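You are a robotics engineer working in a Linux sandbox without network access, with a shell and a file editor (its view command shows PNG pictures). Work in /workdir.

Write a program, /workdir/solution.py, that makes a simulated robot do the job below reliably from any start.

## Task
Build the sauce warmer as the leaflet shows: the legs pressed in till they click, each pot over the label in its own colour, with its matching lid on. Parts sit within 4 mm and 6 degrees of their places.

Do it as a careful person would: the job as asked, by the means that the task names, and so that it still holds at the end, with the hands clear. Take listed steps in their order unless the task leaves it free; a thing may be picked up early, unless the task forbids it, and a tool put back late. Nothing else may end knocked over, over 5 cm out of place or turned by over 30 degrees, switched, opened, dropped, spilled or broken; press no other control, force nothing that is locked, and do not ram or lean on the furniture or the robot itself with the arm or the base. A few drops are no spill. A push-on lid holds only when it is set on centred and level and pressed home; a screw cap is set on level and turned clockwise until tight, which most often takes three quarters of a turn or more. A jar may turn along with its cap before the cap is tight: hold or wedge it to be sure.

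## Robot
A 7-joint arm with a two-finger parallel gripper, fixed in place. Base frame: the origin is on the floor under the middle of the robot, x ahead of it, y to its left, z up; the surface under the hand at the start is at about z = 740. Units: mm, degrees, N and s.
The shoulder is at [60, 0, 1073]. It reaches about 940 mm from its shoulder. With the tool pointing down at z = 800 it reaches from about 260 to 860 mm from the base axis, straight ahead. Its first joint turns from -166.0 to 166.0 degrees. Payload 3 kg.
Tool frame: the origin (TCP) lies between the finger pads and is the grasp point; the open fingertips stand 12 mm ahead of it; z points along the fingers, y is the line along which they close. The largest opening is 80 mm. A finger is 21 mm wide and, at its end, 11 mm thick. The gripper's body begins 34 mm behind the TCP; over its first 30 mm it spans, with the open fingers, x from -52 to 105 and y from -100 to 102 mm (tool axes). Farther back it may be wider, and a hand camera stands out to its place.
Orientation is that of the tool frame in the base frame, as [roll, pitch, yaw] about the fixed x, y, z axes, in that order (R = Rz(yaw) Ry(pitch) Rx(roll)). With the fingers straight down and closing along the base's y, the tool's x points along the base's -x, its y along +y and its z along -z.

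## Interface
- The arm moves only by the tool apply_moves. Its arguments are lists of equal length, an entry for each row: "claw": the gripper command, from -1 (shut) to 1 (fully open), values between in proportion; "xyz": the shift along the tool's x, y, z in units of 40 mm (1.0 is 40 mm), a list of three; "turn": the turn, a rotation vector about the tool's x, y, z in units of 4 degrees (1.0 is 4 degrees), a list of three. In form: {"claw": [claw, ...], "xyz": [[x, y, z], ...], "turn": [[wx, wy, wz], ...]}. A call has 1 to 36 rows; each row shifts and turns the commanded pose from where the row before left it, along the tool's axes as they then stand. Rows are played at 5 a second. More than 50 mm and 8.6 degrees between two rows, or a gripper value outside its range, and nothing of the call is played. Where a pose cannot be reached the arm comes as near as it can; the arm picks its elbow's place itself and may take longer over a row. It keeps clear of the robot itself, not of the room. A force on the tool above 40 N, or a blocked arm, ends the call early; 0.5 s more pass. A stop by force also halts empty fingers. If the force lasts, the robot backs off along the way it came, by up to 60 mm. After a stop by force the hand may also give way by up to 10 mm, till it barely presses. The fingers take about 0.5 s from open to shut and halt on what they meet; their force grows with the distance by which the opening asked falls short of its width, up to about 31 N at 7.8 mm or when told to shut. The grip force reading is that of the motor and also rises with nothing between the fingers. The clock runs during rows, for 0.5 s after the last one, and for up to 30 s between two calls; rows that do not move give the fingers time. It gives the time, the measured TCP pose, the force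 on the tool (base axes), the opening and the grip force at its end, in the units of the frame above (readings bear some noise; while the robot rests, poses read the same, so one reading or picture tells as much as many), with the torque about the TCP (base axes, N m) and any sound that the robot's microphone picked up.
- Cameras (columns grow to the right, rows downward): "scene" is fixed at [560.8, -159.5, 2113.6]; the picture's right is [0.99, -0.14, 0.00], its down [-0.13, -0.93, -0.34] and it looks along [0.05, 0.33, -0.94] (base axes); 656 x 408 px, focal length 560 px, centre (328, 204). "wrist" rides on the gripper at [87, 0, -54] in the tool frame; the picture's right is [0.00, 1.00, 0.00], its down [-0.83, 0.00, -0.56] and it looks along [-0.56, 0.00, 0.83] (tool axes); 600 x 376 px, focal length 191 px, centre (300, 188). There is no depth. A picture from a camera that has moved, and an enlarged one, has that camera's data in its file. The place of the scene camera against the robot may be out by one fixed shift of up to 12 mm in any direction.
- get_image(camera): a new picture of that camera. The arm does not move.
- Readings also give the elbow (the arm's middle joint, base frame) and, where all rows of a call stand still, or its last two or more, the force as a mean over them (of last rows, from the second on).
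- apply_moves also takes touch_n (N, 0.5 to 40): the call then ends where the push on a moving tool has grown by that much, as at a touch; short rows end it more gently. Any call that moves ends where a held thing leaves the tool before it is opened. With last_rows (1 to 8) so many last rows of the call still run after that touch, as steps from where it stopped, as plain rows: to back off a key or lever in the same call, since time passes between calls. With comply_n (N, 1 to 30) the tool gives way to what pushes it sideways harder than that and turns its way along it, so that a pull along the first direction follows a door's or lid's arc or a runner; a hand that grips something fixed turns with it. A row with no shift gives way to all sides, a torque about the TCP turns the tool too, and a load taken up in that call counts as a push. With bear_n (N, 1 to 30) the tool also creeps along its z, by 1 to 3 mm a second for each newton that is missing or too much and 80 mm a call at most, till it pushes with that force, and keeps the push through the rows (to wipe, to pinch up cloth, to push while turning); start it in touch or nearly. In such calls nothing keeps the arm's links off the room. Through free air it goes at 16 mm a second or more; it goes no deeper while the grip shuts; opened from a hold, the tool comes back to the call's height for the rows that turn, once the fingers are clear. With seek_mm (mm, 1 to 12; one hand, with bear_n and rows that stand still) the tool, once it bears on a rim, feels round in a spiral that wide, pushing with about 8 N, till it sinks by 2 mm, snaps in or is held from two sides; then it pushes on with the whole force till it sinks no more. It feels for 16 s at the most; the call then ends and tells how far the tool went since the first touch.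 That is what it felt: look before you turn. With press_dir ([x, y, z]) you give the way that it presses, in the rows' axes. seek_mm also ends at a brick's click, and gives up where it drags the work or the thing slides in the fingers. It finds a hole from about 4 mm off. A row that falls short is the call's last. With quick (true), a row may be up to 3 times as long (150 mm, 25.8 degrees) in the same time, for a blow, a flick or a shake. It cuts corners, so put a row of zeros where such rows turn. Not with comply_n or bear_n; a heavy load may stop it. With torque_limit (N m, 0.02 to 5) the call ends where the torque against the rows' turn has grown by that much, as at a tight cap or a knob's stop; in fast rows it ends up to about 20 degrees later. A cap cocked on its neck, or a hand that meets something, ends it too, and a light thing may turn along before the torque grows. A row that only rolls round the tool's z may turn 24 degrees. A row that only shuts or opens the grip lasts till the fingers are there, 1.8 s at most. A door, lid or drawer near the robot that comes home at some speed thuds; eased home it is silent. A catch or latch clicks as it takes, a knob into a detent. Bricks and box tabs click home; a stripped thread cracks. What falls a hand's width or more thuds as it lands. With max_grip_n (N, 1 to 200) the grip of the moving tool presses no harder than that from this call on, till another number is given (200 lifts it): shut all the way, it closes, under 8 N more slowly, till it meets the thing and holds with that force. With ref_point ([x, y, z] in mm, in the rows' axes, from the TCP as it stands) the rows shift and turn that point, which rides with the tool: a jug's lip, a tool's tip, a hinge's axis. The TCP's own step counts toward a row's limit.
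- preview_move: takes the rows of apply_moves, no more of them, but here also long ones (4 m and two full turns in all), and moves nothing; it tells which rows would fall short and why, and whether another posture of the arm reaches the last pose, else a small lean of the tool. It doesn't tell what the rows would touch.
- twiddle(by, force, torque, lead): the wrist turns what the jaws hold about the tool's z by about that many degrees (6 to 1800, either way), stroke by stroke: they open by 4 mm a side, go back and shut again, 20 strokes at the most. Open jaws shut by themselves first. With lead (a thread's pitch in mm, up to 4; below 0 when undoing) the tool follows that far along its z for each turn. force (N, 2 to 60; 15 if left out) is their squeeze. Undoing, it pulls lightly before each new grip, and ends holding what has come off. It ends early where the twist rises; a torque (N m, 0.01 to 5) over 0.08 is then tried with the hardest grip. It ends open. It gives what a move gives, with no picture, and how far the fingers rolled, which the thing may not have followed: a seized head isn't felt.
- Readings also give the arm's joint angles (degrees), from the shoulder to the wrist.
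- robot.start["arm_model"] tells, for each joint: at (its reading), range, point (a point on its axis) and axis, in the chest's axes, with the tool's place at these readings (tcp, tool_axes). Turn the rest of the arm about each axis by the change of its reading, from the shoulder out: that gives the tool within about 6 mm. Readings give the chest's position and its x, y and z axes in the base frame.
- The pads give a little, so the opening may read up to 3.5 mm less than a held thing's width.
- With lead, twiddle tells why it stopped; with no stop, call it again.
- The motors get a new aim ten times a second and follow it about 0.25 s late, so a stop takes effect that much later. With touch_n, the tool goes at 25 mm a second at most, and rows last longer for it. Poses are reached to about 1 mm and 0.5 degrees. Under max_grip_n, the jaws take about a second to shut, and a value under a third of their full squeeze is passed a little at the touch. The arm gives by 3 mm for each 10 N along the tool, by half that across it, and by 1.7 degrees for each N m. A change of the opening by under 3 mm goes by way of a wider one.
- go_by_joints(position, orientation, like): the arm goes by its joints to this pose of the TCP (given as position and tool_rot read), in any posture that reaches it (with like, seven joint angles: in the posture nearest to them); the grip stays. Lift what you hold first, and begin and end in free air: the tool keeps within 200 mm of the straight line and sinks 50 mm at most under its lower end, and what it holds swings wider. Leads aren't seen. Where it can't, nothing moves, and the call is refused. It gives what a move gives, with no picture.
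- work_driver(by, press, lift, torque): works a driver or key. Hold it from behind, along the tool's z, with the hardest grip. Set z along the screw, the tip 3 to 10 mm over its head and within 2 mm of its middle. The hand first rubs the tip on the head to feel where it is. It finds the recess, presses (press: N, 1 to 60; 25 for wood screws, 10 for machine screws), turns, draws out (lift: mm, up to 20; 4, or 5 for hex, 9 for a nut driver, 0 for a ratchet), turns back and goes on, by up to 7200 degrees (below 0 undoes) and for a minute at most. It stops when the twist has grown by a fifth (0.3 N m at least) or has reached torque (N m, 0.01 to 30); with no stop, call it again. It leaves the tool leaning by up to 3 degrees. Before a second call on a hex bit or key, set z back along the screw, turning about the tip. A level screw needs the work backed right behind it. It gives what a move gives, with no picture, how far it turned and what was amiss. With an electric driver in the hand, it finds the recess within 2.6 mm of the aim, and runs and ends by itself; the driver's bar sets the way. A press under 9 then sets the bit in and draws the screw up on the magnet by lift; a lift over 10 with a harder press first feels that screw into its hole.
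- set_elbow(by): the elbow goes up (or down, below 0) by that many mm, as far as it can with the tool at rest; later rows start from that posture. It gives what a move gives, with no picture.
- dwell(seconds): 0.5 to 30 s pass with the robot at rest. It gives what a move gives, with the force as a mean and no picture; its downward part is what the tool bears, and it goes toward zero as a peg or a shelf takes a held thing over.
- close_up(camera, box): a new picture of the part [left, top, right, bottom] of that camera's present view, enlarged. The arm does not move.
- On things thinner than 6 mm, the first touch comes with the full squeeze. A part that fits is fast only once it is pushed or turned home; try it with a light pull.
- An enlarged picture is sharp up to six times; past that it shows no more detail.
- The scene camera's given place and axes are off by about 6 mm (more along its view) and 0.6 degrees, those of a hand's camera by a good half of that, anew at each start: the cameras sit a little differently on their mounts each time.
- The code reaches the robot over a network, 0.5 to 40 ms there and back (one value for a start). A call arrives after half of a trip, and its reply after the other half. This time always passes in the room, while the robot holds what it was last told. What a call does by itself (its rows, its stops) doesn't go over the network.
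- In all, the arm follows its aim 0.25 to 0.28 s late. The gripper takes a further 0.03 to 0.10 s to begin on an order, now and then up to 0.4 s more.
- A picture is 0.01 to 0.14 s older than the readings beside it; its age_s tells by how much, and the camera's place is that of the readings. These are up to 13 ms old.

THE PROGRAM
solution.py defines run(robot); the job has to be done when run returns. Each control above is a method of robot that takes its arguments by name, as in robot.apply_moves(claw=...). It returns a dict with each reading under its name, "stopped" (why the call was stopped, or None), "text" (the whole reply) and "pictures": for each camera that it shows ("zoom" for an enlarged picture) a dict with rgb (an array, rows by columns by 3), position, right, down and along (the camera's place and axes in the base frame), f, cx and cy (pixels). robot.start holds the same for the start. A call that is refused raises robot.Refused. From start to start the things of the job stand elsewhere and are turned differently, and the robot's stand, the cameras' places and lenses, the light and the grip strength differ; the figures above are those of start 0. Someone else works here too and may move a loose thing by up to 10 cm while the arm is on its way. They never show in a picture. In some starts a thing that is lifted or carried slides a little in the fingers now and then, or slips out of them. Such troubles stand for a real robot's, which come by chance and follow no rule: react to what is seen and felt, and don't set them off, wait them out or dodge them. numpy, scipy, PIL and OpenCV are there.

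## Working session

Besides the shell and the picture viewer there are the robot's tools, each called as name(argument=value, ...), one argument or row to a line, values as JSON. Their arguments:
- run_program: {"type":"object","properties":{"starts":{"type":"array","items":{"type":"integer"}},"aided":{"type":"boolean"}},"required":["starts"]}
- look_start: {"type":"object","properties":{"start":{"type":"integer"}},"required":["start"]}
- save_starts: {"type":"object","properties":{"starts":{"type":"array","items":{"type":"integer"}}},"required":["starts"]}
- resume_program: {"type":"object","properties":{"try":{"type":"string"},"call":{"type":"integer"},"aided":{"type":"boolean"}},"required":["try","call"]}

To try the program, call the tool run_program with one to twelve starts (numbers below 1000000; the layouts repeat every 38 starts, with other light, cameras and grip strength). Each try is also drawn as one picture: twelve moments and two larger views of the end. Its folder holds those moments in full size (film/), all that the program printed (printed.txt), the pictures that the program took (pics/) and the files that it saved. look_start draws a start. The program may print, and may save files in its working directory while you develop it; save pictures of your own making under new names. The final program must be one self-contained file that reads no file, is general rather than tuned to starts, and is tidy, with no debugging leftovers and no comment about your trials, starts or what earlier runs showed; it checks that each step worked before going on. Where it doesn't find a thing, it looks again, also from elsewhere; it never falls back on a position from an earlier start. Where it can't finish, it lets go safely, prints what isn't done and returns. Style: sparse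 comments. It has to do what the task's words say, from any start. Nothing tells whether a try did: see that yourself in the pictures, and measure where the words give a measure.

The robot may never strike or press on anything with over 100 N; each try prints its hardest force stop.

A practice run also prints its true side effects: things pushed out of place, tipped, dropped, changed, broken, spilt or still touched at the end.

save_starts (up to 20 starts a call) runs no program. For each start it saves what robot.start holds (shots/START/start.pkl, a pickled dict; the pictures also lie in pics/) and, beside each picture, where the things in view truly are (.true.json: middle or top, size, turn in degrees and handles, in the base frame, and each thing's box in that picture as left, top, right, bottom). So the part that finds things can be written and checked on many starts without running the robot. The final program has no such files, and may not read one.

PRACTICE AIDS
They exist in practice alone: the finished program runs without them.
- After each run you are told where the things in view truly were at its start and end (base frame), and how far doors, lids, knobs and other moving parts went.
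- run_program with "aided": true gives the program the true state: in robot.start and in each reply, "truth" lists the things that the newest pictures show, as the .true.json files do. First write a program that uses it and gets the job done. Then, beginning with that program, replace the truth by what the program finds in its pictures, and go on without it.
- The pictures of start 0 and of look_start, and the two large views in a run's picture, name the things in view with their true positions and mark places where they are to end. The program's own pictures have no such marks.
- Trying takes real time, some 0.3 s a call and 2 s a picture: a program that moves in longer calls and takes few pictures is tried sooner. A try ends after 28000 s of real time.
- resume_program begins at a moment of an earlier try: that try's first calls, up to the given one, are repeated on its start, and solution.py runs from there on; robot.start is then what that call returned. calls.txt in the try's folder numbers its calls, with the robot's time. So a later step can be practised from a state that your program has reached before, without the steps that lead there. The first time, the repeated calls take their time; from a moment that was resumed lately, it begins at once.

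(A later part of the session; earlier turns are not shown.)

```bash
cd /workdir && python3 build.py final && wc -l solution.py && cp solution.py tmp/final_v3.py && diff <(cat tmp/final_v2.py) solution.py | head -400
```

```text
1822 solution.py
1a2
> from collections import Counter
383,386c384,392
< def rim(r, z, face, n=32):
<     """The edge of a cylinder's top (face 1) or bottom (face -1), for a view from any side."""
<     near = circle(r, z, side=1, n=n)
<     return np.vstack([near, rows(near[:, :3], near[:, 3:6], (0, 0, face), 0, 1)])
---
> def face(r, z, way, n=32):
>     """The edge of a round face that looks up (way 1) or down (way -1)."""
>     edge = circle(r, z, n=n)
>     return rows(edge[:, :3], edge[:, 3:6], (0, 0, way), 0, 1)
> 
> 
> def rim(r, z, way, n=32):
>     """The edge of a cylinder's end, for a view from any side."""
>     return np.vstack([circle(r, z, side=1, n=n), face(r, z, way, n)])
440,442c446,448
<     "pot": np.vstack([rim(28.6, 49, 1), rim(22, 50, 1)[32:], circle(29, 39, side=1), rim(24.6, 0.5, -1), flanks(25, 5, 34, 10),
<                       flanks(29, 40, 47, 4)]),
<     "lid": np.vstack([rim(26.9, 10.2, 1), rim(26.8, 7.1, -1), rim(7.5, 29.5, 1, 12), rim(21, 0.3, -1)[32:]]),
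---
>     "pot": np.vstack([rim(28.6, 49, 1), face(22, 50, 1), circle(29, 39, side=1), flanks(25, 5, 34, 10), flanks(29, 40, 47, 4),
>                       circle(21, 4, side=1, rounding=4, n=32), face(21.2, 0, -1)]),
>     "lid": np.vstack([rim(26.9, 10.2, 1), rim(26.8, 7.1, -1), face(7.5, 29.5, 1, 24), face(18.6, 0, -1, 48)]),
563c569,570
<             votes = votes + (c * (x * x - y * y) + 2 * s * x * y).sum(1)
---
>             square_on = ramp((turns[..., 2] * unit(view.camera()[:3, 3] - place - trials[:, :3])).sum(1), 0.1, 0.6)
>             votes = votes + square_on * (c * (x * x - y * y) + 2 * s * x * y).sum(1)
799a807,809
>     def middle(self):
>         return apply(self.T, (0, 0, KINDS[self.kind].middle))
> 
966a977,980
>     def roofed(self, point):
>         """Whether a point lies under the seated plate."""
>         return any((abs(apply(inverse(p.T), point) + (0, 0, 60)) < (135, 45, 40)).all() for p in self.seated("plate").values())
> 
970c984
<             return BASE_TOP + (PLATE_SEAT + 5) * (bool(self.seated("plate")) and T[2, 3] > BASE_TOP + 50)
---
>             return BASE_TOP + (PLATE_SEAT + 5) * (bool(self.seated("plate")) and T[2, 3] > BASE_TOP + 40)
1343c1357,1358
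<             places, yaws = [pose(*bar[:3, 3], yaw_of(bar)), pose(*place[:2, 3], floor + 3, yaw_of(place))], (0, 180)
---
>             height, yaws = min(bar[2, 3], BASE_TOP + 6) - 7, (0, 180)
>             places = [pose(*bar[:2, 3], height, yaw_of(bar)), pose(*place[:2, 3], floor + 3, yaw_of(place))]
1345c1360,1362
<         views = [v.vivid() for v in views]
---
>         views = [v.without(world.covered()[1:] if level < BASE_TOP + 40 else []) for v in views]
>         vivid = [v.vivid() for v in views]
>         others = [p for p in world.parts if p.T is not None and p is not part]
1348,1351c1365,1368
<             T, found = fit_about(middle, views, ALL_ROUND[part.kind], T, np.array(spec.doubt), search)
<             centre = pose(*apply(T, middle))
<             lookalikes = SMALL if lean_of(T) > 35 else (part.kind,)
<             if any(p.kind in lookalikes and p.T is not None and p is not part and apart(centre, p.T) < 15 for p in world.parts):
---
>             T, found = fit_about(middle, vivid, ALL_ROUND[part.kind], T, np.array(spec.doubt), search)
>             centre = apply(T, middle)
>             twins = [p.middle() for p in others if p.kind == part.kind or p.kind in SMALL and lean_of(T) > 35]
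>             if world.roofed(centre) or any(np.linalg.norm(centre - twin) < (22 if part.kind in SMALL else 11) for twin in twins):
1353c1370
<             return found - 0.01 * max(abs(centre[2, 3] - z) - 6, 0), T, z
---
>             return found - 0.01 * max(abs(centre[2] - z) - 6, 0), T, z
1355,1357c1372,1383
<         fits = [fitted(T @ pose(z=-spec.middle), T[2, 3], 13) for T in starts]
<         found, T, _ = max((fitted(T, z, 4) for _, T, z in sorted(fits, key=lambda f: -f[0])[:3]), key=lambda f: f[0])
<         return T, found
---
>         best = (0.0, place)
>         for _ in range(2):
>             fits = sorted((fitted(T @ pose(z=-spec.middle), T[2, 3], 13) for T in starts), key=lambda f: -f[0])
>             best = max([best] + [fitted(T, z, 4)[:2] for _, T, z in fits[:3]], key=lambda f: f[0])
>             drift = (apply(best[1], middle) - place[:3, 3])[:2]
>             if best[0] > 0.55 or part.kind == "leg" or np.hypot(*drift) < 8:
>                 break
>             starts = [shifted(T, *drift) for T in starts]
>         found, T = best
>         body = apply(T, ALL_ROUND[part.kind][:, :3] * (0.9, 0.9, 1))
>         colour = max(COLOURS, key=lambda c: sum(v.share(c, body) or 0 for v in views))
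>         return T, found if part.colour in ("", colour) else 0.0
1381c1407,1409
<             T, found = max((T, found), fit([view], outline, part.T, LEANING, 1.5), key=lambda f: f[1])
---
>             tries = [(shifted(part.T, *d), STANDING, search / 4) for d in grid(*[(-search / 2, 0, search / 2)] * 2)]
>             fits = [fit([view], outline, *way) for way in tries + [(part.T, LEANING, 1.5)]]
>             T, found = max([(T, found)] + fits, key=lambda f: f[1])
1420c1448
< HOVER, AWKWARD = 32.0, 9.0
---
> HOVER, AWKWARD, PATIENCE = 32.0, 9.0, 8
1426a1455
>         self.failures = Counter()
1691a1721,1729
>     def next_step(self):
>         """The first open step that has something to rest on and hasn't been given up."""
>         left = self.remaining()
>         for kind, k in left:
>             footing = {"plate": [("leg", n) for n in range(4)], "pot": [("plate", 0)], "lid": [("pot", k)]}.get(kind, [])
>             if self.failures[kind, k] < PATIENCE and not any(step in left for step in footing):
>                 return kind, k
>         return None
> 
1701,1702c1739,1741
<         astray = [(cost, p) for cost, p in options if cost < AWKWARD and (p.fallen or world.floor(p.T) > TRAY_FLOOR)]
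<         return min(astray or options, key=lambda o: o[0])
---
>         in_the_way = [(cost, p) for cost, p in options if np.isfinite(cost) and world.on_base(p.hull(p.T)[:, :2]).any()]
>         fallen = [(cost, p) for cost, p in options if cost < AWKWARD and p.fallen]
>         return min(in_the_way or fallen or options, key=lambda o: o[0])
1758c1797
<         for _ in range(14):
---
>         for _ in range(3 * PATIENCE):
1761,1762c1800,1801
<                 while self.remaining():
<                     self.do_step(*self.remaining()[0])
---
>                 while self.next_step():
>                     self.do_step(*self.next_step())
1766c1805
<                 return True
---
>                 return not self.remaining()
1768a1808
>                 self.failures[self.next_step()] += 1
```

```bash
cd /workdir && sed -n 1,330p solution.py
```

```text
"""Builds the sauce warmer: tealights, legs, plate, pots, lids. Units: mm, degrees, N."""
from collections import Counter
from contextlib import suppress
from copy import copy
from dataclasses import dataclass
from itertools import permutations, product

import cv2
import numpy as np
from scipy.ndimage import gaussian_filter, gaussian_filter1d, map_coordinates
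from scipy.optimize import minimize
from scipy.spatial.transform import Rotation

TABLE = 740.0
TRAY_FLOOR, TRAY_RIM = TABLE + 4, TABLE + 14
BASE_TOP = TABLE + 22
SHOULDER = np.array([60.0, 0.0, 1073.0])
COLOURS = ("red", "black", "pink")

# Places on the base, from the middle of its top; the labels lie towards -y.
PITCH, ROW, LABEL_ROW = 82.2, 8.4, -49.8
CORNERS = [(x, y) for x in (-124.2, 124.2) for y in (-34.1, 34.1)]
LEG_SEAT, WELL_SEAT, PLATE_SEAT, POT_SEAT, LID_SEAT = -14.0, -6.0, 78.0, 45.0, 88.0


# ---------------------------------------------------------------- geometry

def pose(x=0.0, y=0.0, z=0.0, yaw=0.0):
    T = np.eye(4)
    c, s = np.cos(np.radians(yaw)), np.sin(np.radians(yaw))
    T[:2, :2] = [[c, -s], [s, c]]
    T[:3, 3] = x, y, z
    return T


def twist(v):
    """Pose from a shift and a rotation vector."""
    T = np.eye(4)
    T[:3, :3] = Rotation.from_rotvec(v[3:], degrees=True).as_matrix()
    T[:3, 3] = v[:3]
    return T


def pitched(angle):
    return twist([0, 0, 0, 0, angle, 0])


def hand_pose(p, yaw, tilt=0.0):
    """Fingers down, leaning by tilt towards the camera's side, which faces yaw + 180."""
    return pose(*p, yaw) @ pitched(180.0 + tilt)


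def inverse(T):
    return np.linalg.inv(T)


def apply(T, points):
    return np.asarray(points, float) @ T[:3, :3].T + T[:3, 3]


def shifted(T, x=0.0, y=0.0, z=0.0):
    return pose(x, y, z) @ T


def yaw_of(T):
    return np.degrees(np.arctan2(T[1, 0], T[0, 0]))


def lean_of(T):
    return np.degrees(np.arccos(np.clip(T[2, 2], -1, 1)))


def heading(T):
    """The way that a thing leans or lies, from its foot to its top."""
    return np.degrees(np.arctan2(T[1, 2], T[0, 2]))


def azimuth(p):
    return np.degrees(np.arctan2(p[1] - SHOULDER[1], p[0] - SHOULDER[0]))


def wrap(angle, low=-180.0):
    return (angle - low) % 360.0 + low


def apart(A, B):
    return np.hypot(*(A[:2, 3] - B[:2, 3]))


def unit(v):
    return v / np.maximum(np.linalg.norm(v, axis=-1, keepdims=True), 1e-9)


def grid(*axes):
    return np.stack(np.meshgrid(*axes, indexing="ij"), -1).reshape(-1, len(axes)).astype(float)


# ---------------------------------------------------------------- pictures

WOOD = np.array([170.0, 128.0, 90.0])
HUE_STEPS = ((0, 0), (-0.25, 0.39), (-0.44, 0.14), (-0.19, 0.27))   # log red and blue over green: wood, slate, tray, paper


def ramp(x, low, high):
    return np.clip((x - low) / (high - low), 0, 1)


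def colour_classes(rgb):
    """Soft colour classes of white-balanced pixels."""
    r, g, b = np.moveaxis(np.log(rgb + 8.0), -1, 0)
    u, v, light = r - g, b - g, rgb.mean(-1)
    neutral = ramp(abs(u), 0.24, 0.15) * ramp(abs(v), 0.28, 0.18)
    green = ramp(u, -0.02, -0.09) * ramp(u, -0.6, -0.45) * ramp(v, 0.03, -0.05) * ramp(v, -0.5, -0.38)
    warm = ramp(u, 0.38, 0.55)
    return {
        "wood": ramp(abs(u - 0.29), 0.2, 0.12) * ramp(v, -0.14, -0.22) * ramp(light, 35, 60),
        "green": green,
        "red": ramp(u, 0.55, 0.8) * ramp(v, 0.08, -0.02),
        "pink": warm * ramp(v, 0.02, 0.12),
        "black": ramp(light, 85, 45) * ramp(abs(u - 0.05), 0.3, 0.2) * ramp(v, -0.16, -0.06) * (1 - green),
        "slate": ramp(light, 140, 100) * ramp(abs(u), 0.2, 0.1) * ramp(v, -0.1, -0.02),
        "pale": ramp(light, 90, 140) * neutral * (1 - green),
    }


class Eye:
    """What is learnt about the wrist camera: its true seat on the hand and its colour gains."""

    def __init__(self):
        self.mount = np.zeros(6)
        self.gain = np.ones(3)

    def balance(self, views, middle):
        """Sets the gains by the wood: the hue that has the other large surfaces at their known steps from it."""
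        points = middle + grid(*[np.arange(-400, 400, 6)] * 2, (0,))[None]
        rgb = np.concatenate([v.sample(v.raw, v.project(points))[v.sees(v.project(points))] for v in views]) + 1.0
        hues = np.log(rgb[:, ::2] / rgb[:, 1:2])
        counts = gaussian_filter(np.histogram2d(*hues.T, bins=151, range=[(-1.51, 1.51)] * 2)[0], 2)
        casts = grid(np.arange(-0.2, 0.8, 0.02), np.arange(-0.9, 0.2, 0.02))
        votes = sum(np.log(map_coordinates(counts, (casts + step + 1.5).T / 0.02, order=1) + 0.1) for step in HUE_STEPS)
        wood = np.linalg.norm(hues - casts[votes.argmax()], axis=1) < 0.1
        if wood.any():
            self.gain = WOOD / np.median(rgb[wood], 0)


class View:
    def __init__(self, picture, eye, tool, gap):
        self.eye, self.tool = eye, tool
        self.raw = np.asarray(picture["rgb"], np.float32)[..., :3]
        self.f, self.centre = picture["f"], np.array([picture["cx"], picture["cy"]])
        self.given = np.eye(4)
        self.given[:3] = np.column_stack([picture[k] for k in ("right", "down", "along", "position")])
        self.free = np.ones(self.raw.shape[:2], bool)
        self.hide_hand(gap)
        self.known = None

    def camera(self, mount=None):
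        return self.given @ twist(self.eye.mount if mount is None else mount)

    def project(self, points, mount=None):
        q = apply(inverse(self.camera(mount)), points)
        return self.centre + self.f * q[..., :2] / np.maximum(q[..., 2:], 1.0)

    def hide(self, points):
        """Leaves out what lies behind the hull of these points."""
        uv = np.clip(self.project(points), -2e4, 2e4).astype(np.int32)
        self.free = cv2.fillConvexPoly(self.free.astype(np.uint8), cv2.convexHull(uv), 0) > 0

    def hide_hand(self, gap):
        m = 1.5 if self.eye.mount.any() else 4.0
        self.hide(apply(self.tool, grid((-32, 32 + m), (-104, 104), (-60, -34 + m))))
        for side in (-1, 1):
            def section(inner, outer, z):
                return grid((-10.5 - m, 10.5 + m), side * (gap / 2 + np.array([inner - m, outer + m])), (z,))
            self.hide(apply(self.tool, np.vstack([section(0, 11, 12 + m), section(0, 11, -8)])))
            self.hide(apply(self.tool, np.vstack([section(0, 11, -8), section(8, 27, -34)])))

    def without(self, hulls):
        view = copy(self)
        for points in hulls:
            view.hide(points)
        return view

    def vivid(self):
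        """The view with its colours raised and its shading played down."""
        view, level = copy(self), np.log(self.raw * self.eye.gain + 8)
        light = level.mean(-1, keepdims=True)
        view.raw = ((100 + 300 * (level - light) + 40 * (light - 4.5)) / self.eye.gain).astype(np.float32)
        return view

    def sample(self, image, uv):
        uv = (uv - 0.5).astype(np.float32)
        return cv2.remap(image, uv[..., 0], uv[..., 1], cv2.INTER_LINEAR)

    def sees(self, uv):
        return self.sample(self.free.astype(np.float32), uv) > 0.99

    def classes(self):
        if self.known is None:
            self.known = colour_classes(cv2.GaussianBlur(self.raw, (0, 0), 0.7) * self.eye.gain.astype(np.float32))
        return self.known

    def grain(self, blur, place):
        """The edges' direction at each pixel, as a vector at twice their angle, blurred by so many mm at that place."""
        scale = self.f / np.linalg.norm(place - self.camera()[:3, 3])
        level = cv2.GaussianBlur(np.sqrt(self.raw * self.eye.gain + 20).astype(np.float32), (0, 0), max(0.8, scale / 2))
        edge = ((np.gradient(level, axis=0) - 1j * np.gradient(level, axis=1)) ** 2).mean(-1) * self.free
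        edge /= abs(edge) + 0.05 / scale
        return cv2.GaussianBlur(np.dstack([edge.real, edge.imag]).astype(np.float32), (0, 0), blur * scale)

    def compare(self, earlier):
        """Adds the class "new": what an earlier picture from the same place didn't show, table and trays apart."""
        marks = grid((-100, 100), (-100, 100), (TABLE,)) + self.tool[:3, 3] * (1, 1, 0)
        warp = cv2.getPerspectiveTransform(*(v.project(marks).astype(np.float32) for v in (earlier, self)))
        now, then = (cv2.GaussianBlur(rgb, (0, 0), 0.7) for rgb in
                     (self.raw, cv2.warpPerspective(earlier.raw, warp, self.free.shape[::-1], borderMode=cv2.BORDER_REPLICATE)))
        then *= np.median((now[self.free] + 1) / (then[self.free] + 1), 0)
        change = np.maximum(now - cv2.dilate(then, None), cv2.erode(then, None) - now).max(-1) / (0.1 * then.mean(-1) + 5)
        known = self.classes()
        known["new"] = (ramp(change, 0.4, 1.4) * (1 - known["green"]) * (1 - 0.7 * known["wood"])).astype(np.float32)

    def share(self, colour, points):
        """How much of these points has that colour; None if they aren't in view."""
        uv = self.project(points)[None]
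        seen = self.sees(uv)
        return float(self.sample(self.classes()[colour], uv)[seen].mean()) if seen.mean() > 0.4 else None

    def shows_wick(self, tealight):
        middle, around = (self.sample(self.raw, self.project(apply(tealight, points))[None]).mean(-1).min()
                          for points in (grid(*[np.arange(-4, 4, 0.3)] * 2, (16.5,)), circle(9, 16)[:, :3]))
        return middle < 0.8 * around


def patch(half_x, half_y, x=0.0, y=0.0):
    return grid(np.linspace(-half_x, half_x, int(half_x) + 1) + x, np.linspace(-half_y, half_y, int(half_y) + 1) + y)


def frame(half_x, half_y, width):
    p = patch(half_x + width, half_y + width)
    return p[(abs(p[:, 0]) >= half_x) | (abs(p[:, 1]) >= half_y)]


def annulus(inner, outer, x=0.0):
    p = patch(outer, outer)
    r = np.hypot(*p.T)
    return p[(r >= inner) & (r <= outer)] + (x, 0)


class Chart:
    """The views' colour classes, merged on level planes."""

    def __init__(self, views, centre, radius, cell):
        self.views, self.cell = views, cell
        self.origin = np.asarray(centre[:2], float) - radius
        steps = np.arange(0, 2 * radius + 1, cell)
        self.xy = np.stack(np.meshgrid(steps, steps), -1) + self.origin
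        self.warps, self.layers = {}, {}

    def layer(self, colour, z):
        if z not in self.warps:
            points = np.dstack([self.xy, np.full(self.xy.shape[:2], z)])
            self.warps[z] = []
            for view in self.views:
                uv, ray = view.project(points), points - view.camera()[:3, 3]
                weight = view.sees(uv) * ray[..., 2] ** 2 / (ray ** 2).sum(-1)
                self.warps[z].append((uv, (weight ** 1.5).astype(np.float32)))
        if (colour, z) not in self.layers:
            total = sum(w * v.sample(sum(v.classes()[c] for c in colour.split("+")), uv)
                        for v, (uv, w) in zip(self.views, self.warps[z]))
            self.layers[colour, z] = total / (sum(w for _, w in self.warps[z]) + 0.01)
        return self.layers[colour, z]

    def response(self, template, yaw):
        total = 0
        for colour, z, points, weight in template:
            cells = np.rint(points @ pose(yaw=yaw)[:2, :2].T / self.cell).astype(int)
            n = abs(cells).max()
            kernel = np.zeros((2 * n + 1, 2 * n + 1), np.float32)
            np.add.at(kernel, (cells[:, 1] + n, cells[:, 0] + n), weight / len(cells))
            total = total + cv2.filter2D(self.layer(colour, z), -1, kernel, borderType=cv2.BORDER_CONSTANT)
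        return total

    def score(self, template, x, y, yaw):
        total = 0.0
        for colour, z, points, weight in template:
            cells = (points @ pose(yaw=yaw)[:2, :2].T + (x, y) - self.origin) / self.cell
            total += weight * map_coordinates(self.layer(colour, z), cells.T[::-1], order=1).mean()
        return total

    def find(self, template, yaws=(0.0,), allowed=True):
        """Best place of a template, a list of (colour, height, points, weight), and its score."""
        best = (-np.inf,)
        for yaw in yaws:
            response = np.where(allowed, self.response(template, yaw), -9.0)
            at = np.unravel_index(response.argmax(), response.shape)
            best = max(best, (response[at], *self.xy[at], yaw))
        if best[0] < 0:
            return pose(*best[1:3], 0, best[3]), 0.0
        start, step = np.array(best[1:]), np.array([self.cell, self.cell, 2.0])
        options = {"initial_simplex": np.vstack([start, start + np.diag(step)]), "xatol": 0.2, "fatol": 1e-3, "maxfev": 120}
        result = minimize(lambda v: -self.score(template, *v), start, method="Nelder-Mead", options=options,
                          bounds=np.column_stack([start - 4 * step, start + 4 * step]))
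        return pose(*result.x[:2], 0, result.x[2] if len(yaws) > 1 else yaws[0]), -result.fun

    def beyond(self, poses, distance):
        mask = np.ones(self.xy.shape[:2], bool)
        for T in poses:
            mask &= np.hypot(*np.moveaxis(self.xy - T[:2, 3], -1, 0)) > distance
        return mask


SHEET = np.array([(x, y) for x, y in patch(132, 42) if np.hypot((x + PITCH / 2) % PITCH - PITCH / 2, y) > 29])
BASE_TEMPLATE = [("slate", BASE_TOP, patch(140, 46, y=13), 0.6), ("slate", BASE_TOP, frame(156, 75, 10), -0.5),
                 ("red+pink", BASE_TOP, patch(118, 7, y=LABEL_ROW), 1.0)]
RAISED_PLATE_TEMPLATE = [("pale", BASE_TOP + PLATE_SEAT + 5, points + (0, ROW), weight)
                         for points, weight in ((SHEET, 0.7), (frame(139, 49, 8), -0.7))]
TRAY_TEMPLATE = [("green", TRAY_RIM - 2, frame(106, 146, 12), 1.0), ("green", TRAY_RIM - 2, frame(122, 162, 12), -1.0)]
RACK_TEMPLATE = [("wood", TABLE + 26, patch(104, 10), 0.6), ("green", TABLE + 26, patch(104, 10), -0.4),
                 ("green", TABLE + 26, frame(112, 16, 8), 0.4)]
LEAFLET_TEMPLATE = [("pale", TABLE, patch(204, 7, y=10), 1.0), ("pale", TABLE, patch(230, 7, y=-10), -0.6),
                    ("pale", TABLE, np.vstack([patch(9, 6, x, 6) for x in (-226, 226)]), -0.6),
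                    ("wood+green", TABLE, patch(230, 20, y=-24), 0.5)]


def plate_template(z):
    holes = np.vstack([annulus(0, 20, k * PITCH) for k in (-1, 0, 1)])
    return [("pale", z, SHEET, 0.5), ("green+wood", z, SHEET, -0.5),
            ("green+wood", z, holes, 0.25), ("green+wood", z, frame(139, 49, 8), 0.25)]
```

run_program(
  starts=[260,261,262,263,264,265],
)

```text
start 260: the program ran to its end; ended at 446 s after 329 calls; force stops 0; side effects: none; picture: runs/059_start260/film.png
truly, at the start (base frame, mm): slate base middle [391.0, 434.0, 751.0], turned -137.0 degrees; warmer plate middle [213.0, 650.0, 758.0], turned 46.0 degrees; tealight middle [614.0, 112.0, 752.0], turned -132.0 degrees; red sauce pot middle [863.0, 289.0, 765.0], turned 3.0 degrees; red pot lid middle [610.0, 412.0, 755.0], turned -161.0 degrees; tealight middle [734.0, 290.0, 752.0], turned 54.0 degrees; black sauce pot middle [652.0, 173.0, 769.0], turned -147.0 degrees; black pot lid middle [449.0, 282.0, 755.0], turned -28.0 degrees; tealight middle [456.0, 183.0, 748.0], turned 103.0 degrees; pink sauce pot middle [673.0, -35.0, 765.0], turned 4.0 degrees; pink pot lid middle [750.0, 28.0, 755.0], turned -147.0 degrees; warmer leg middle [229.0, 509.0, 800.0], turned 136.0 degrees; warmer leg middle [271.0, 552.0, 800.0], turned 136.0 degrees; warmer leg middle [313.0, 595.0, 800.0], turned 136.0 degrees; warmer leg middle [355.0, 637.0, 800.0], turned 136.0 degrees; green leg tray middle [238.0, 626.0, 753.0], turned -44.0 degrees
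truly, at the end (base frame, mm): slate base middle [391.0, 434.0, 751.0], turned -138.0 degrees; warmer plate middle [395.0, 427.0, 842.0], turned 42.0 degrees; red sauce pot middle [457.0, 484.0, 832.0], turned 40.0 degrees; red pot lid middle [457.0, 483.0, 865.0], turned -149.0 degrees; black sauce pot middle [395.0, 427.0, 832.0], turned -109.0 degrees; black pot lid middle [396.0, 427.0, 865.0], turned -10.0 degrees; pink sauce pot middle [335.0, 371.0, 832.0], turned 62.0 degrees; pink pot lid middle [335.0, 371.0, 865.0], turned -95.0 degrees; warmer leg middle [465.0, 536.0, 800.0], turned 118.0 degrees; warmer leg middle [511.0, 486.0, 800.0], turned 138.0 degrees; warmer leg middle [282.0, 369.0, 800.0], turned 126.0 degrees; warmer leg middle [328.0, 319.0, 800.0], turned 142.0 degrees; green leg tray middle [238.0, 626.0, 753.0], turned -44.0 degrees; warmer leaflet middle [634.0, 649.0, 873.0], turned -50.0 degrees
Done.

start 261: the program ran to its end; ended at 477 s after 343 calls; force stops 0; side effects: none; picture: runs/059_start261/film.png
truly, at the start (base frame, mm): slate base middle [502.0, 391.0, 751.0], turned 142.0 degrees; warmer plate middle [206.0, 584.0, 758.0], turned 44.0 degrees; tealight middle [742.0, -45.0, 748.0], turned -1.0 degrees; red sauce pot middle [779.0, 89.0, 769.0], turned -75.0 degrees; red pot lid middle [742.0, 184.0, 759.0], turned 135.0 degrees; tealight middle [393.0, 306.0, 748.0], turned -145.0 degrees; black sauce pot middle [901.0, 159.0, 765.0], turned 17.0 degrees; black pot lid middle [547.0, 83.0, 759.0], turned -39.0 degrees; tealight middle [501.0, 200.0, 748.0], turned -157.0 degrees; pink sauce pot middle [696.0, 30.0, 769.0], turned 140.0 degrees; pink pot lid middle [610.0, 150.0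, 759.0], turned -105.0 degrees; warmer leg middle [217.0, 443.0, 800.0], turned 134.0 degrees; warmer leg middle [260.0, 484.0, 800.0], turned 134.0 degrees; warmer leg middle [304.0, 525.0, 800.0], turned 134.0 degrees; warmer leg middle [347.0, 567.0, 800.0], turned 134.0 degrees; green pot tray middle [679.0, 106.0, 747.0], turned -45.0 degrees
truly, at the end (base frame, mm): slate base middle [502.0, 391.0, 751.0], turned 142.0 degrees; warmer plate middle [497.0, 384.0, 842.0], turned -38.0 degrees; tealight middle [433.0, 436.0, 764.0], turned 51.0 degrees; red sauce pot middle [560.0, 334.0, 832.0], turned -48.0 degrees; red pot lid middle [559.0, 334.0, 865.0], turned 152.0 degrees; tealight middle [560.0, 333.0, 764.0], turned -153.0 degrees; black sauce pot middle [497.0, 384.0, 832.0], turned -16.0 degrees; black pot lid middle [497.0, 384.0, 865.0], turned -7.0 degrees; tealight middle [496.0, 385.0, 764.0], turned -140.0 degrees; pink sauce pot middle [431.0, 433.0, 832.0], turned -173.0 degrees; pink pot lid middle [430.0, 433.0, 865.0], turned -73.0 degrees; warmer leg middle [615.0, 335.0, 800.0], turned 92.0 degrees; warmer leg middle [573.0, 281.0, 800.0], turned 97.0 degrees; warmer leg middle [420.0, 488.0, 800.0], turned 122.0 degrees; warmer leg middle [378.0, 434.0, 800.0], turned 122.0 degrees; warmer leaflet middle [631.0, 555.0, 873.0], turned -45.0 degrees
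Done.

start 262: the program ran to its end; ended at 481 s after 344 calls; force stops 0; side effects: none; picture: runs/059_start262/film.png
truly, at the start (base frame, mm): slate base middle [531.0, 208.0, 751.0], turned 54.0 degrees; warmer plate middle [214.0, 575.0, 758.0], turned 35.0 degrees; tealight middle [597.0, -92.0, 748.0], turned -100.0 degrees; red sauce pot middle [710.0, -25.0, 769.0], turned -137.0 degrees; red pot lid middle [796.0, 93.0, 759.0], turned -137.0 degrees; tealight middle [490.0, 417.0, 748.0], turned -107.0 degrees; black sauce pot middle [837.0, 216.0, 765.0], turned 146.0 degrees; black pot lid middle [576.0, 43.0, 759.0], turned -37.0 degrees; tealight middle [731.0, 144.0, 752.0], turned 33.0 degrees; pink sauce pot middle [889.0, 1.0, 765.0], turned 7.0 degrees; pink pot lid middle [677.0, 54.0, 759.0], turned -10.0 degrees; warmer leg middle [203.0, 433.0, 800.0], turned 125.0 degrees; warmer leg middle [252.0, 467.0, 800.0], turned 125.0 degrees; warmer leg middle [301.0, 501.0, 800.0], turned 125.0 degrees; warmer leg middle [350.0, 536.0, 800.0], turned 125.0 degrees; green pot tray middle [714.0, 71.0, 747.0], turned -45.0 degrees
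truly, at the end (base frame, mm): slate base middle [530.0, 208.0, 751.0], turned 54.0 degrees; warmer plate middle [523.0, 214.0, 842.0], turned 53.0 degrees; red sauce pot middle [474.0, 149.0, 832.0], turned -112.0 degrees; red pot lid middle [474.0, 149.0, 865.0], turned -123.0 degrees; black sauce pot middle [524.0, 215.0, 832.0], turned 156.0 degrees; black pot lid middle [523.0, 215.0, 865.0], turned -19.0 degrees; pink sauce pot middle [573.0, 280.0, 832.0], turned 20.0 degrees; pink pot lid middle [572.0, 281.0, 865.0], turned 13.0 degrees; warmer leg middle [624.0, 293.0, 800.0], turned 78.0 degrees; warmer leg middle [477.0, 93.0, 800.0], turned 68.0 degrees; warmer leg middle [422.0, 134.0, 800.0], turned 79.0 degrees; warmer leg middle [569.0, 333.0, 800.0], turned 89.0 degrees; green pot tray middle [714.0, 71.0, 747.0], turned -45.0 degrees; warmer leaflet middle [740.0, 502.0, 873.0], turned -44.0 degrees
Setback: the red pot isn't where it was
Done.

start 263: the program ran to its end; ended at 440 s after 312 calls; force stops 0; side effects: none; picture: runs/059_start263/film.png
truly, at the start (base frame, mm): slate base middle [652.0, 73.0, 751.0], turned -114.0 degrees; warmer plate middle [606.0, 436.0, 758.0], turned -7.0 degrees; tealight middle [414.0, -62.0, 748.0], turned -53.0 degrees; red sauce pot middle [649.0, -197.0, 769.0], turned 104.0 degrees; red pot lid middle [691.0, -410.0, 755.0], turned -140.0 degrees; tealight middle [412.0, -195.0, 748.0], turned -150.0 degrees; black sauce pot middle [683.0, -281.0, 769.0], turned 15.0 degrees; black pot lid middle [538.0, -167.0, 759.0], turned 73.0 degrees; tealight middle [820.0, -338.0, 748.0], turned 104.0 degrees; pink sauce pot middle [505.0, -329.0, 769.0], turned 90.0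 degrees; pink pot lid middle [467.0, 36.0, 755.0], turned 110.0 degrees; warmer leg middle [502.0, 339.0, 800.0], turned 83.0 degrees; warmer leg middle [562.0, 331.0, 800.0], turned 83.0 degrees; warmer leg middle [621.0, 323.0, 800.0], turned 83.0 degrees; warmer leg middle [681.0, 316.0, 800.0], turned 83.0 degrees; green pot tray middle [605.0, -255.0, 747.0], turned -90.0 degrees
truly, at the end (base frame, mm): slate base middle [652.0, 73.0, 751.0], turned -114.0 degrees; warmer plate middle [661.0, 70.0, 842.0], turned -114.0 degrees; tealight middle [693.0, 145.0, 764.0], turned -32.0 degrees; red sauce pot middle [693.0, 145.0, 832.0], turned 161.0 degrees; red pot lid middle [693.0, 145.0, 865.0], turned -93.0 degrees; tealight middle [660.0, 69.0, 764.0], turned -113.0 degrees; black sauce pot middle [659.0, 70.0, 832.0], turned 46.0 degrees; black pot lid middle [658.0, 70.0, 865.0], turned 99.0 degrees; tealight middle [626.0, -6.0, 764.0], turned 75.0 degrees; pink sauce pot middle [626.0, -5.0, 832.0], turned 116.0 degrees; pink pot lid middle [627.0, -6.0, 865.0], turned 107.0 degrees; warmer leg middle [741.0, 169.0, 800.0], turned 61.0 degrees; warmer leg middle [679.0, 196.0, 800.0], turned 66.0 degrees; warmer leg middle [641.0, -58.0, 800.0], turned 46.0 degrees; warmer leg middle [579.0, -30.0, 800.0], turned 51.0 degrees; warmer leaflet middle [911.0, 161.0, 873.0], turned -89.0 degrees
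Done.

start 264: the program ran to its end; ended at 429 s after 309 calls; force stops 0; side effects: none; picture: runs/059_start264/film.png
truly, at the start (base frame, mm): slate base middle [410.0, 391.0, 751.0], turned 140.0 degrees; warmer plate middle [121.0, 598.0, 758.0], turned 37.0 degrees; tealight middle [275.0, 221.0, 748.0], turned -90.0 degrees; red sauce pot middle [694.0, 161.0, 769.0], turned -13.0 degrees; red pot lid middle [761.0, 43.0, 755.0], turned 150.0 degrees; tealight middle [722.0, 275.0, 748.0], turned 143.0 degrees; black sauce pot middle [611.0, 250.0, 769.0], turned -48.0 degrees; black pot lid middle [647.0, 79.0, 759.0], turned 33.0 degrees; tealight middle [824.0, 187.0, 748.0], turned 16.0 degrees; pink sauce pot middle [428.0, 103.0, 769.0], turned -101.0 degrees; pink pot lid middle [542.0, -14.0, 759.0], turned -58.0 degrees; warmer leg middle [115.0, 456.0, 800.0], turned 127.0 degrees; warmer leg middle [163.0, 492.0, 800.0], turned 127.0 degrees; warmer leg middle [211.0, 528.0, 800.0], turned 127.0 degrees; warmer leg middle [259.0, 564.0, 800.0], turned 127.0 degrees; green pot tray middle [584.0, 113.0, 747.0], turned -50.0 degrees
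truly, at the end (base frame, mm): slate base middle [410.0, 391.0, 751.0], turned 140.0 degrees; warmer plate middle [405.0, 385.0, 842.0], turned -40.0 degrees; red sauce pot middle [468.0, 333.0, 832.0], turned 12.0 degrees; red pot lid middle [468.0, 333.0, 865.0], turned -175.0 degrees; black sauce pot middle [404.0, 385.0, 832.0], turned -22.0 degrees; black pot lid middle [404.0, 386.0, 865.0], turned 73.0 degrees; pink sauce pot middle [341.0, 439.0, 832.0], turned -61.0 degrees; pink pot lid middle [341.0, 438.0, 865.0], turned 2.0 degrees; warmer leg middle [522.0, 332.0, 800.0], turned 81.0 degrees; warmer leg middle [331.0, 490.0, 800.0], turned 110.0 degrees; warmer leg middle [287.0, 437.0, 800.0], turned 115.0 degrees; warmer leg middle [478.0, 279.0, 800.0], turned 91.0 degrees; warmer leaflet middle [538.0, 596.0, 873.0], turned -45.0 degrees; green leg tray middle [142.0, 570.0, 753.0], turned -53.0 degrees
Done.

start 265: the program ran to its end; ended at 451 s after 324 calls; force stops 0; side effects: none; picture: runs/059_start265/film.png
truly, at the start (base frame, mm): slate base middle [404.0, 410.0, 751.0], turned -46.0 degrees; warmer plate middle [155.0, 677.0, 758.0], turned 46.0 degrees; tealight middle [647.0, 343.0, 752.0], turned 26.0 degrees; red sauce pot middle [701.0, 183.0, 769.0], turned -36.0 degrees; red pot lid middle [552.0, 437.0, 755.0], turned 95.0 degrees; tealight middle [394.0, 584.0, 748.0], turned 168.0 degrees; black sauce pot middle [811.0, 350.0, 765.0], turned -119.0 degrees; black pot lid middle [566.0, 148.0, 759.0], turned 135.0 degrees; tealight middle [798.0, 152.0, 748.0], turned -35.0 degrees; pink sauce pot middle [333.0, 251.0, 765.0], turned -150.0 degrees; pink pot lid middle [634.0, 235.0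, 759.0], turned 31.0 degrees; warmer leg middle [173.0, 536.0, 800.0], turned 136.0 degrees; warmer leg middle [214.0, 580.0, 800.0], turned 136.0 degrees; warmer leg middle [255.0, 623.0, 800.0], turned 136.0 degrees; warmer leg middle [297.0, 667.0, 800.0], turned 136.0 degrees; green pot tray middle [643.0, 212.0, 747.0], turned -45.0 degrees
truly, at the end (base frame, mm): slate base middle [404.0, 410.0, 751.0], turned -46.0 degrees; warmer plate middle [411.0, 416.0, 842.0], turned -46.0 degrees; red sauce pot middle [352.0, 475.0, 832.0], turned 9.0 degrees; red pot lid middle [351.0, 476.0, 865.0], turned 99.0 degrees; black sauce pot middle [410.0, 416.0, 832.0], turned -95.0 degrees; black pot lid middle [409.0, 416.0, 865.0], turned 169.0 degrees; pink sauce pot middle [467.0, 357.0, 832.0], turned -151.0 degrees; pink pot lid middle [468.0, 358.0, 865.0], turned 50.0 degrees; warmer leg middle [299.0, 481.0, 800.0], turned 120.0 degrees; warmer leg middle [348.0, 528.0, 800.0], turned 125.0 degrees; warmer leg middle [472.0, 303.0, 800.0], turned 99.0 degrees; warmer leg middle [521.0, 351.0, 800.0], turned 104.0 degrees; warmer leaflet middle [643.0, 637.0, 873.0], turned -39.0 degrees; green leg tray middle [180.0, 653.0, 753.0], turned -44.0 degrees; green pot tray middle [643.0, 212.0, 747.0], turned -45.0 degrees
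Done.
```

```bash
cd /workdir && cat t_meas.py && python3 t_meas.py <<'E'
260 391 434 -138 395 427 42 457 484 457 483 395 427 396 427 335 371 335 371 465 536 511 486 282 369 328 319
261 502 391 142 497 384 -38 560 334 559 334 497 384 497 384 431 433 430 433 615 335 573 281 420 488 378 434
262 530 208 54 523 214 53 474 149 474 149 524 215 523 215 573 280 572 281 624 293 477 93 422 134 569 333
263 652 73 -114 661 70 -114 693 145 693 145 659 70 658 70 626 -5 627 -6 741 169 679 196 641 -58 579 -30
264 410 391 140 405 385 -40 468 333 468 333 404 385 404 386 341 439 341 438 522 332 331 490 287 437 478 279
265 404 410 -46 411 416 -46 352 475 351 476 410 416 409 416 467 357 468 358 299 481 348 528 472 303 521 351
E
```

```text
import sys,numpy as np
# line: start bx by yaw | plate x y yaw | red pot, red lid, black pot, black lid, pink pot, pink lid, 4 legs (x y each)
for l in sys.stdin:
    v=np.array(l.split(),float)
    if not len(v): continue
    s,b,a=int(v[0]),v[1:3],np.radians(v[3]); R=np.array([[np.cos(a),-np.sin(a)],[np.sin(a),np.cos(a)]])
    pl=(v[4:6]-b)@R-(0,8.4); dy=(v[6]-v[3]+90)%180-90
    P=(v[7:].reshape(-1,2)-b)@R-(0,8.4)
    pots=np.linalg.norm(P[:6]-[(-82.2,0)]*2+np.zeros((1,2)) if 0 else P[:6]-np.array([(-82.2,0)]*2+[(0,0)]*2+[(82.2,0)]*2),axis=1)
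    legs=np.linalg.norm(abs(P[6:])-(124.2,34.1),axis=1)
    print(s,'plate %.1f mm %d deg'%(np.linalg.norm(pl),dy),'pots/lids max %.1f'%pots.max(),'legs max %.1f'%legs.max(),'corners',len({tuple(np.sign(p)) for p in P[6:]}))
260 plate 1.8 mm 0 deg pots/lids max 1.8 legs max 1.1 corners 4
261 plate 0.4 mm 0 deg pots/lids max 2.9 legs max 0.7 corners 4
262 plate 1.1 mm -1 deg pots/lids max 2.7 legs max 1.6 corners 4
263 plate 1.4 mm 0 deg pots/lids max 1.7 legs max 1.0 corners 4
264 plate 0.6 mm 0 deg pots/lids max 1.7 legs max 1.4 corners 4
265 plate 1.0 mm 0 deg pots/lids max 2.2 legs max 0.9 corners 4
```

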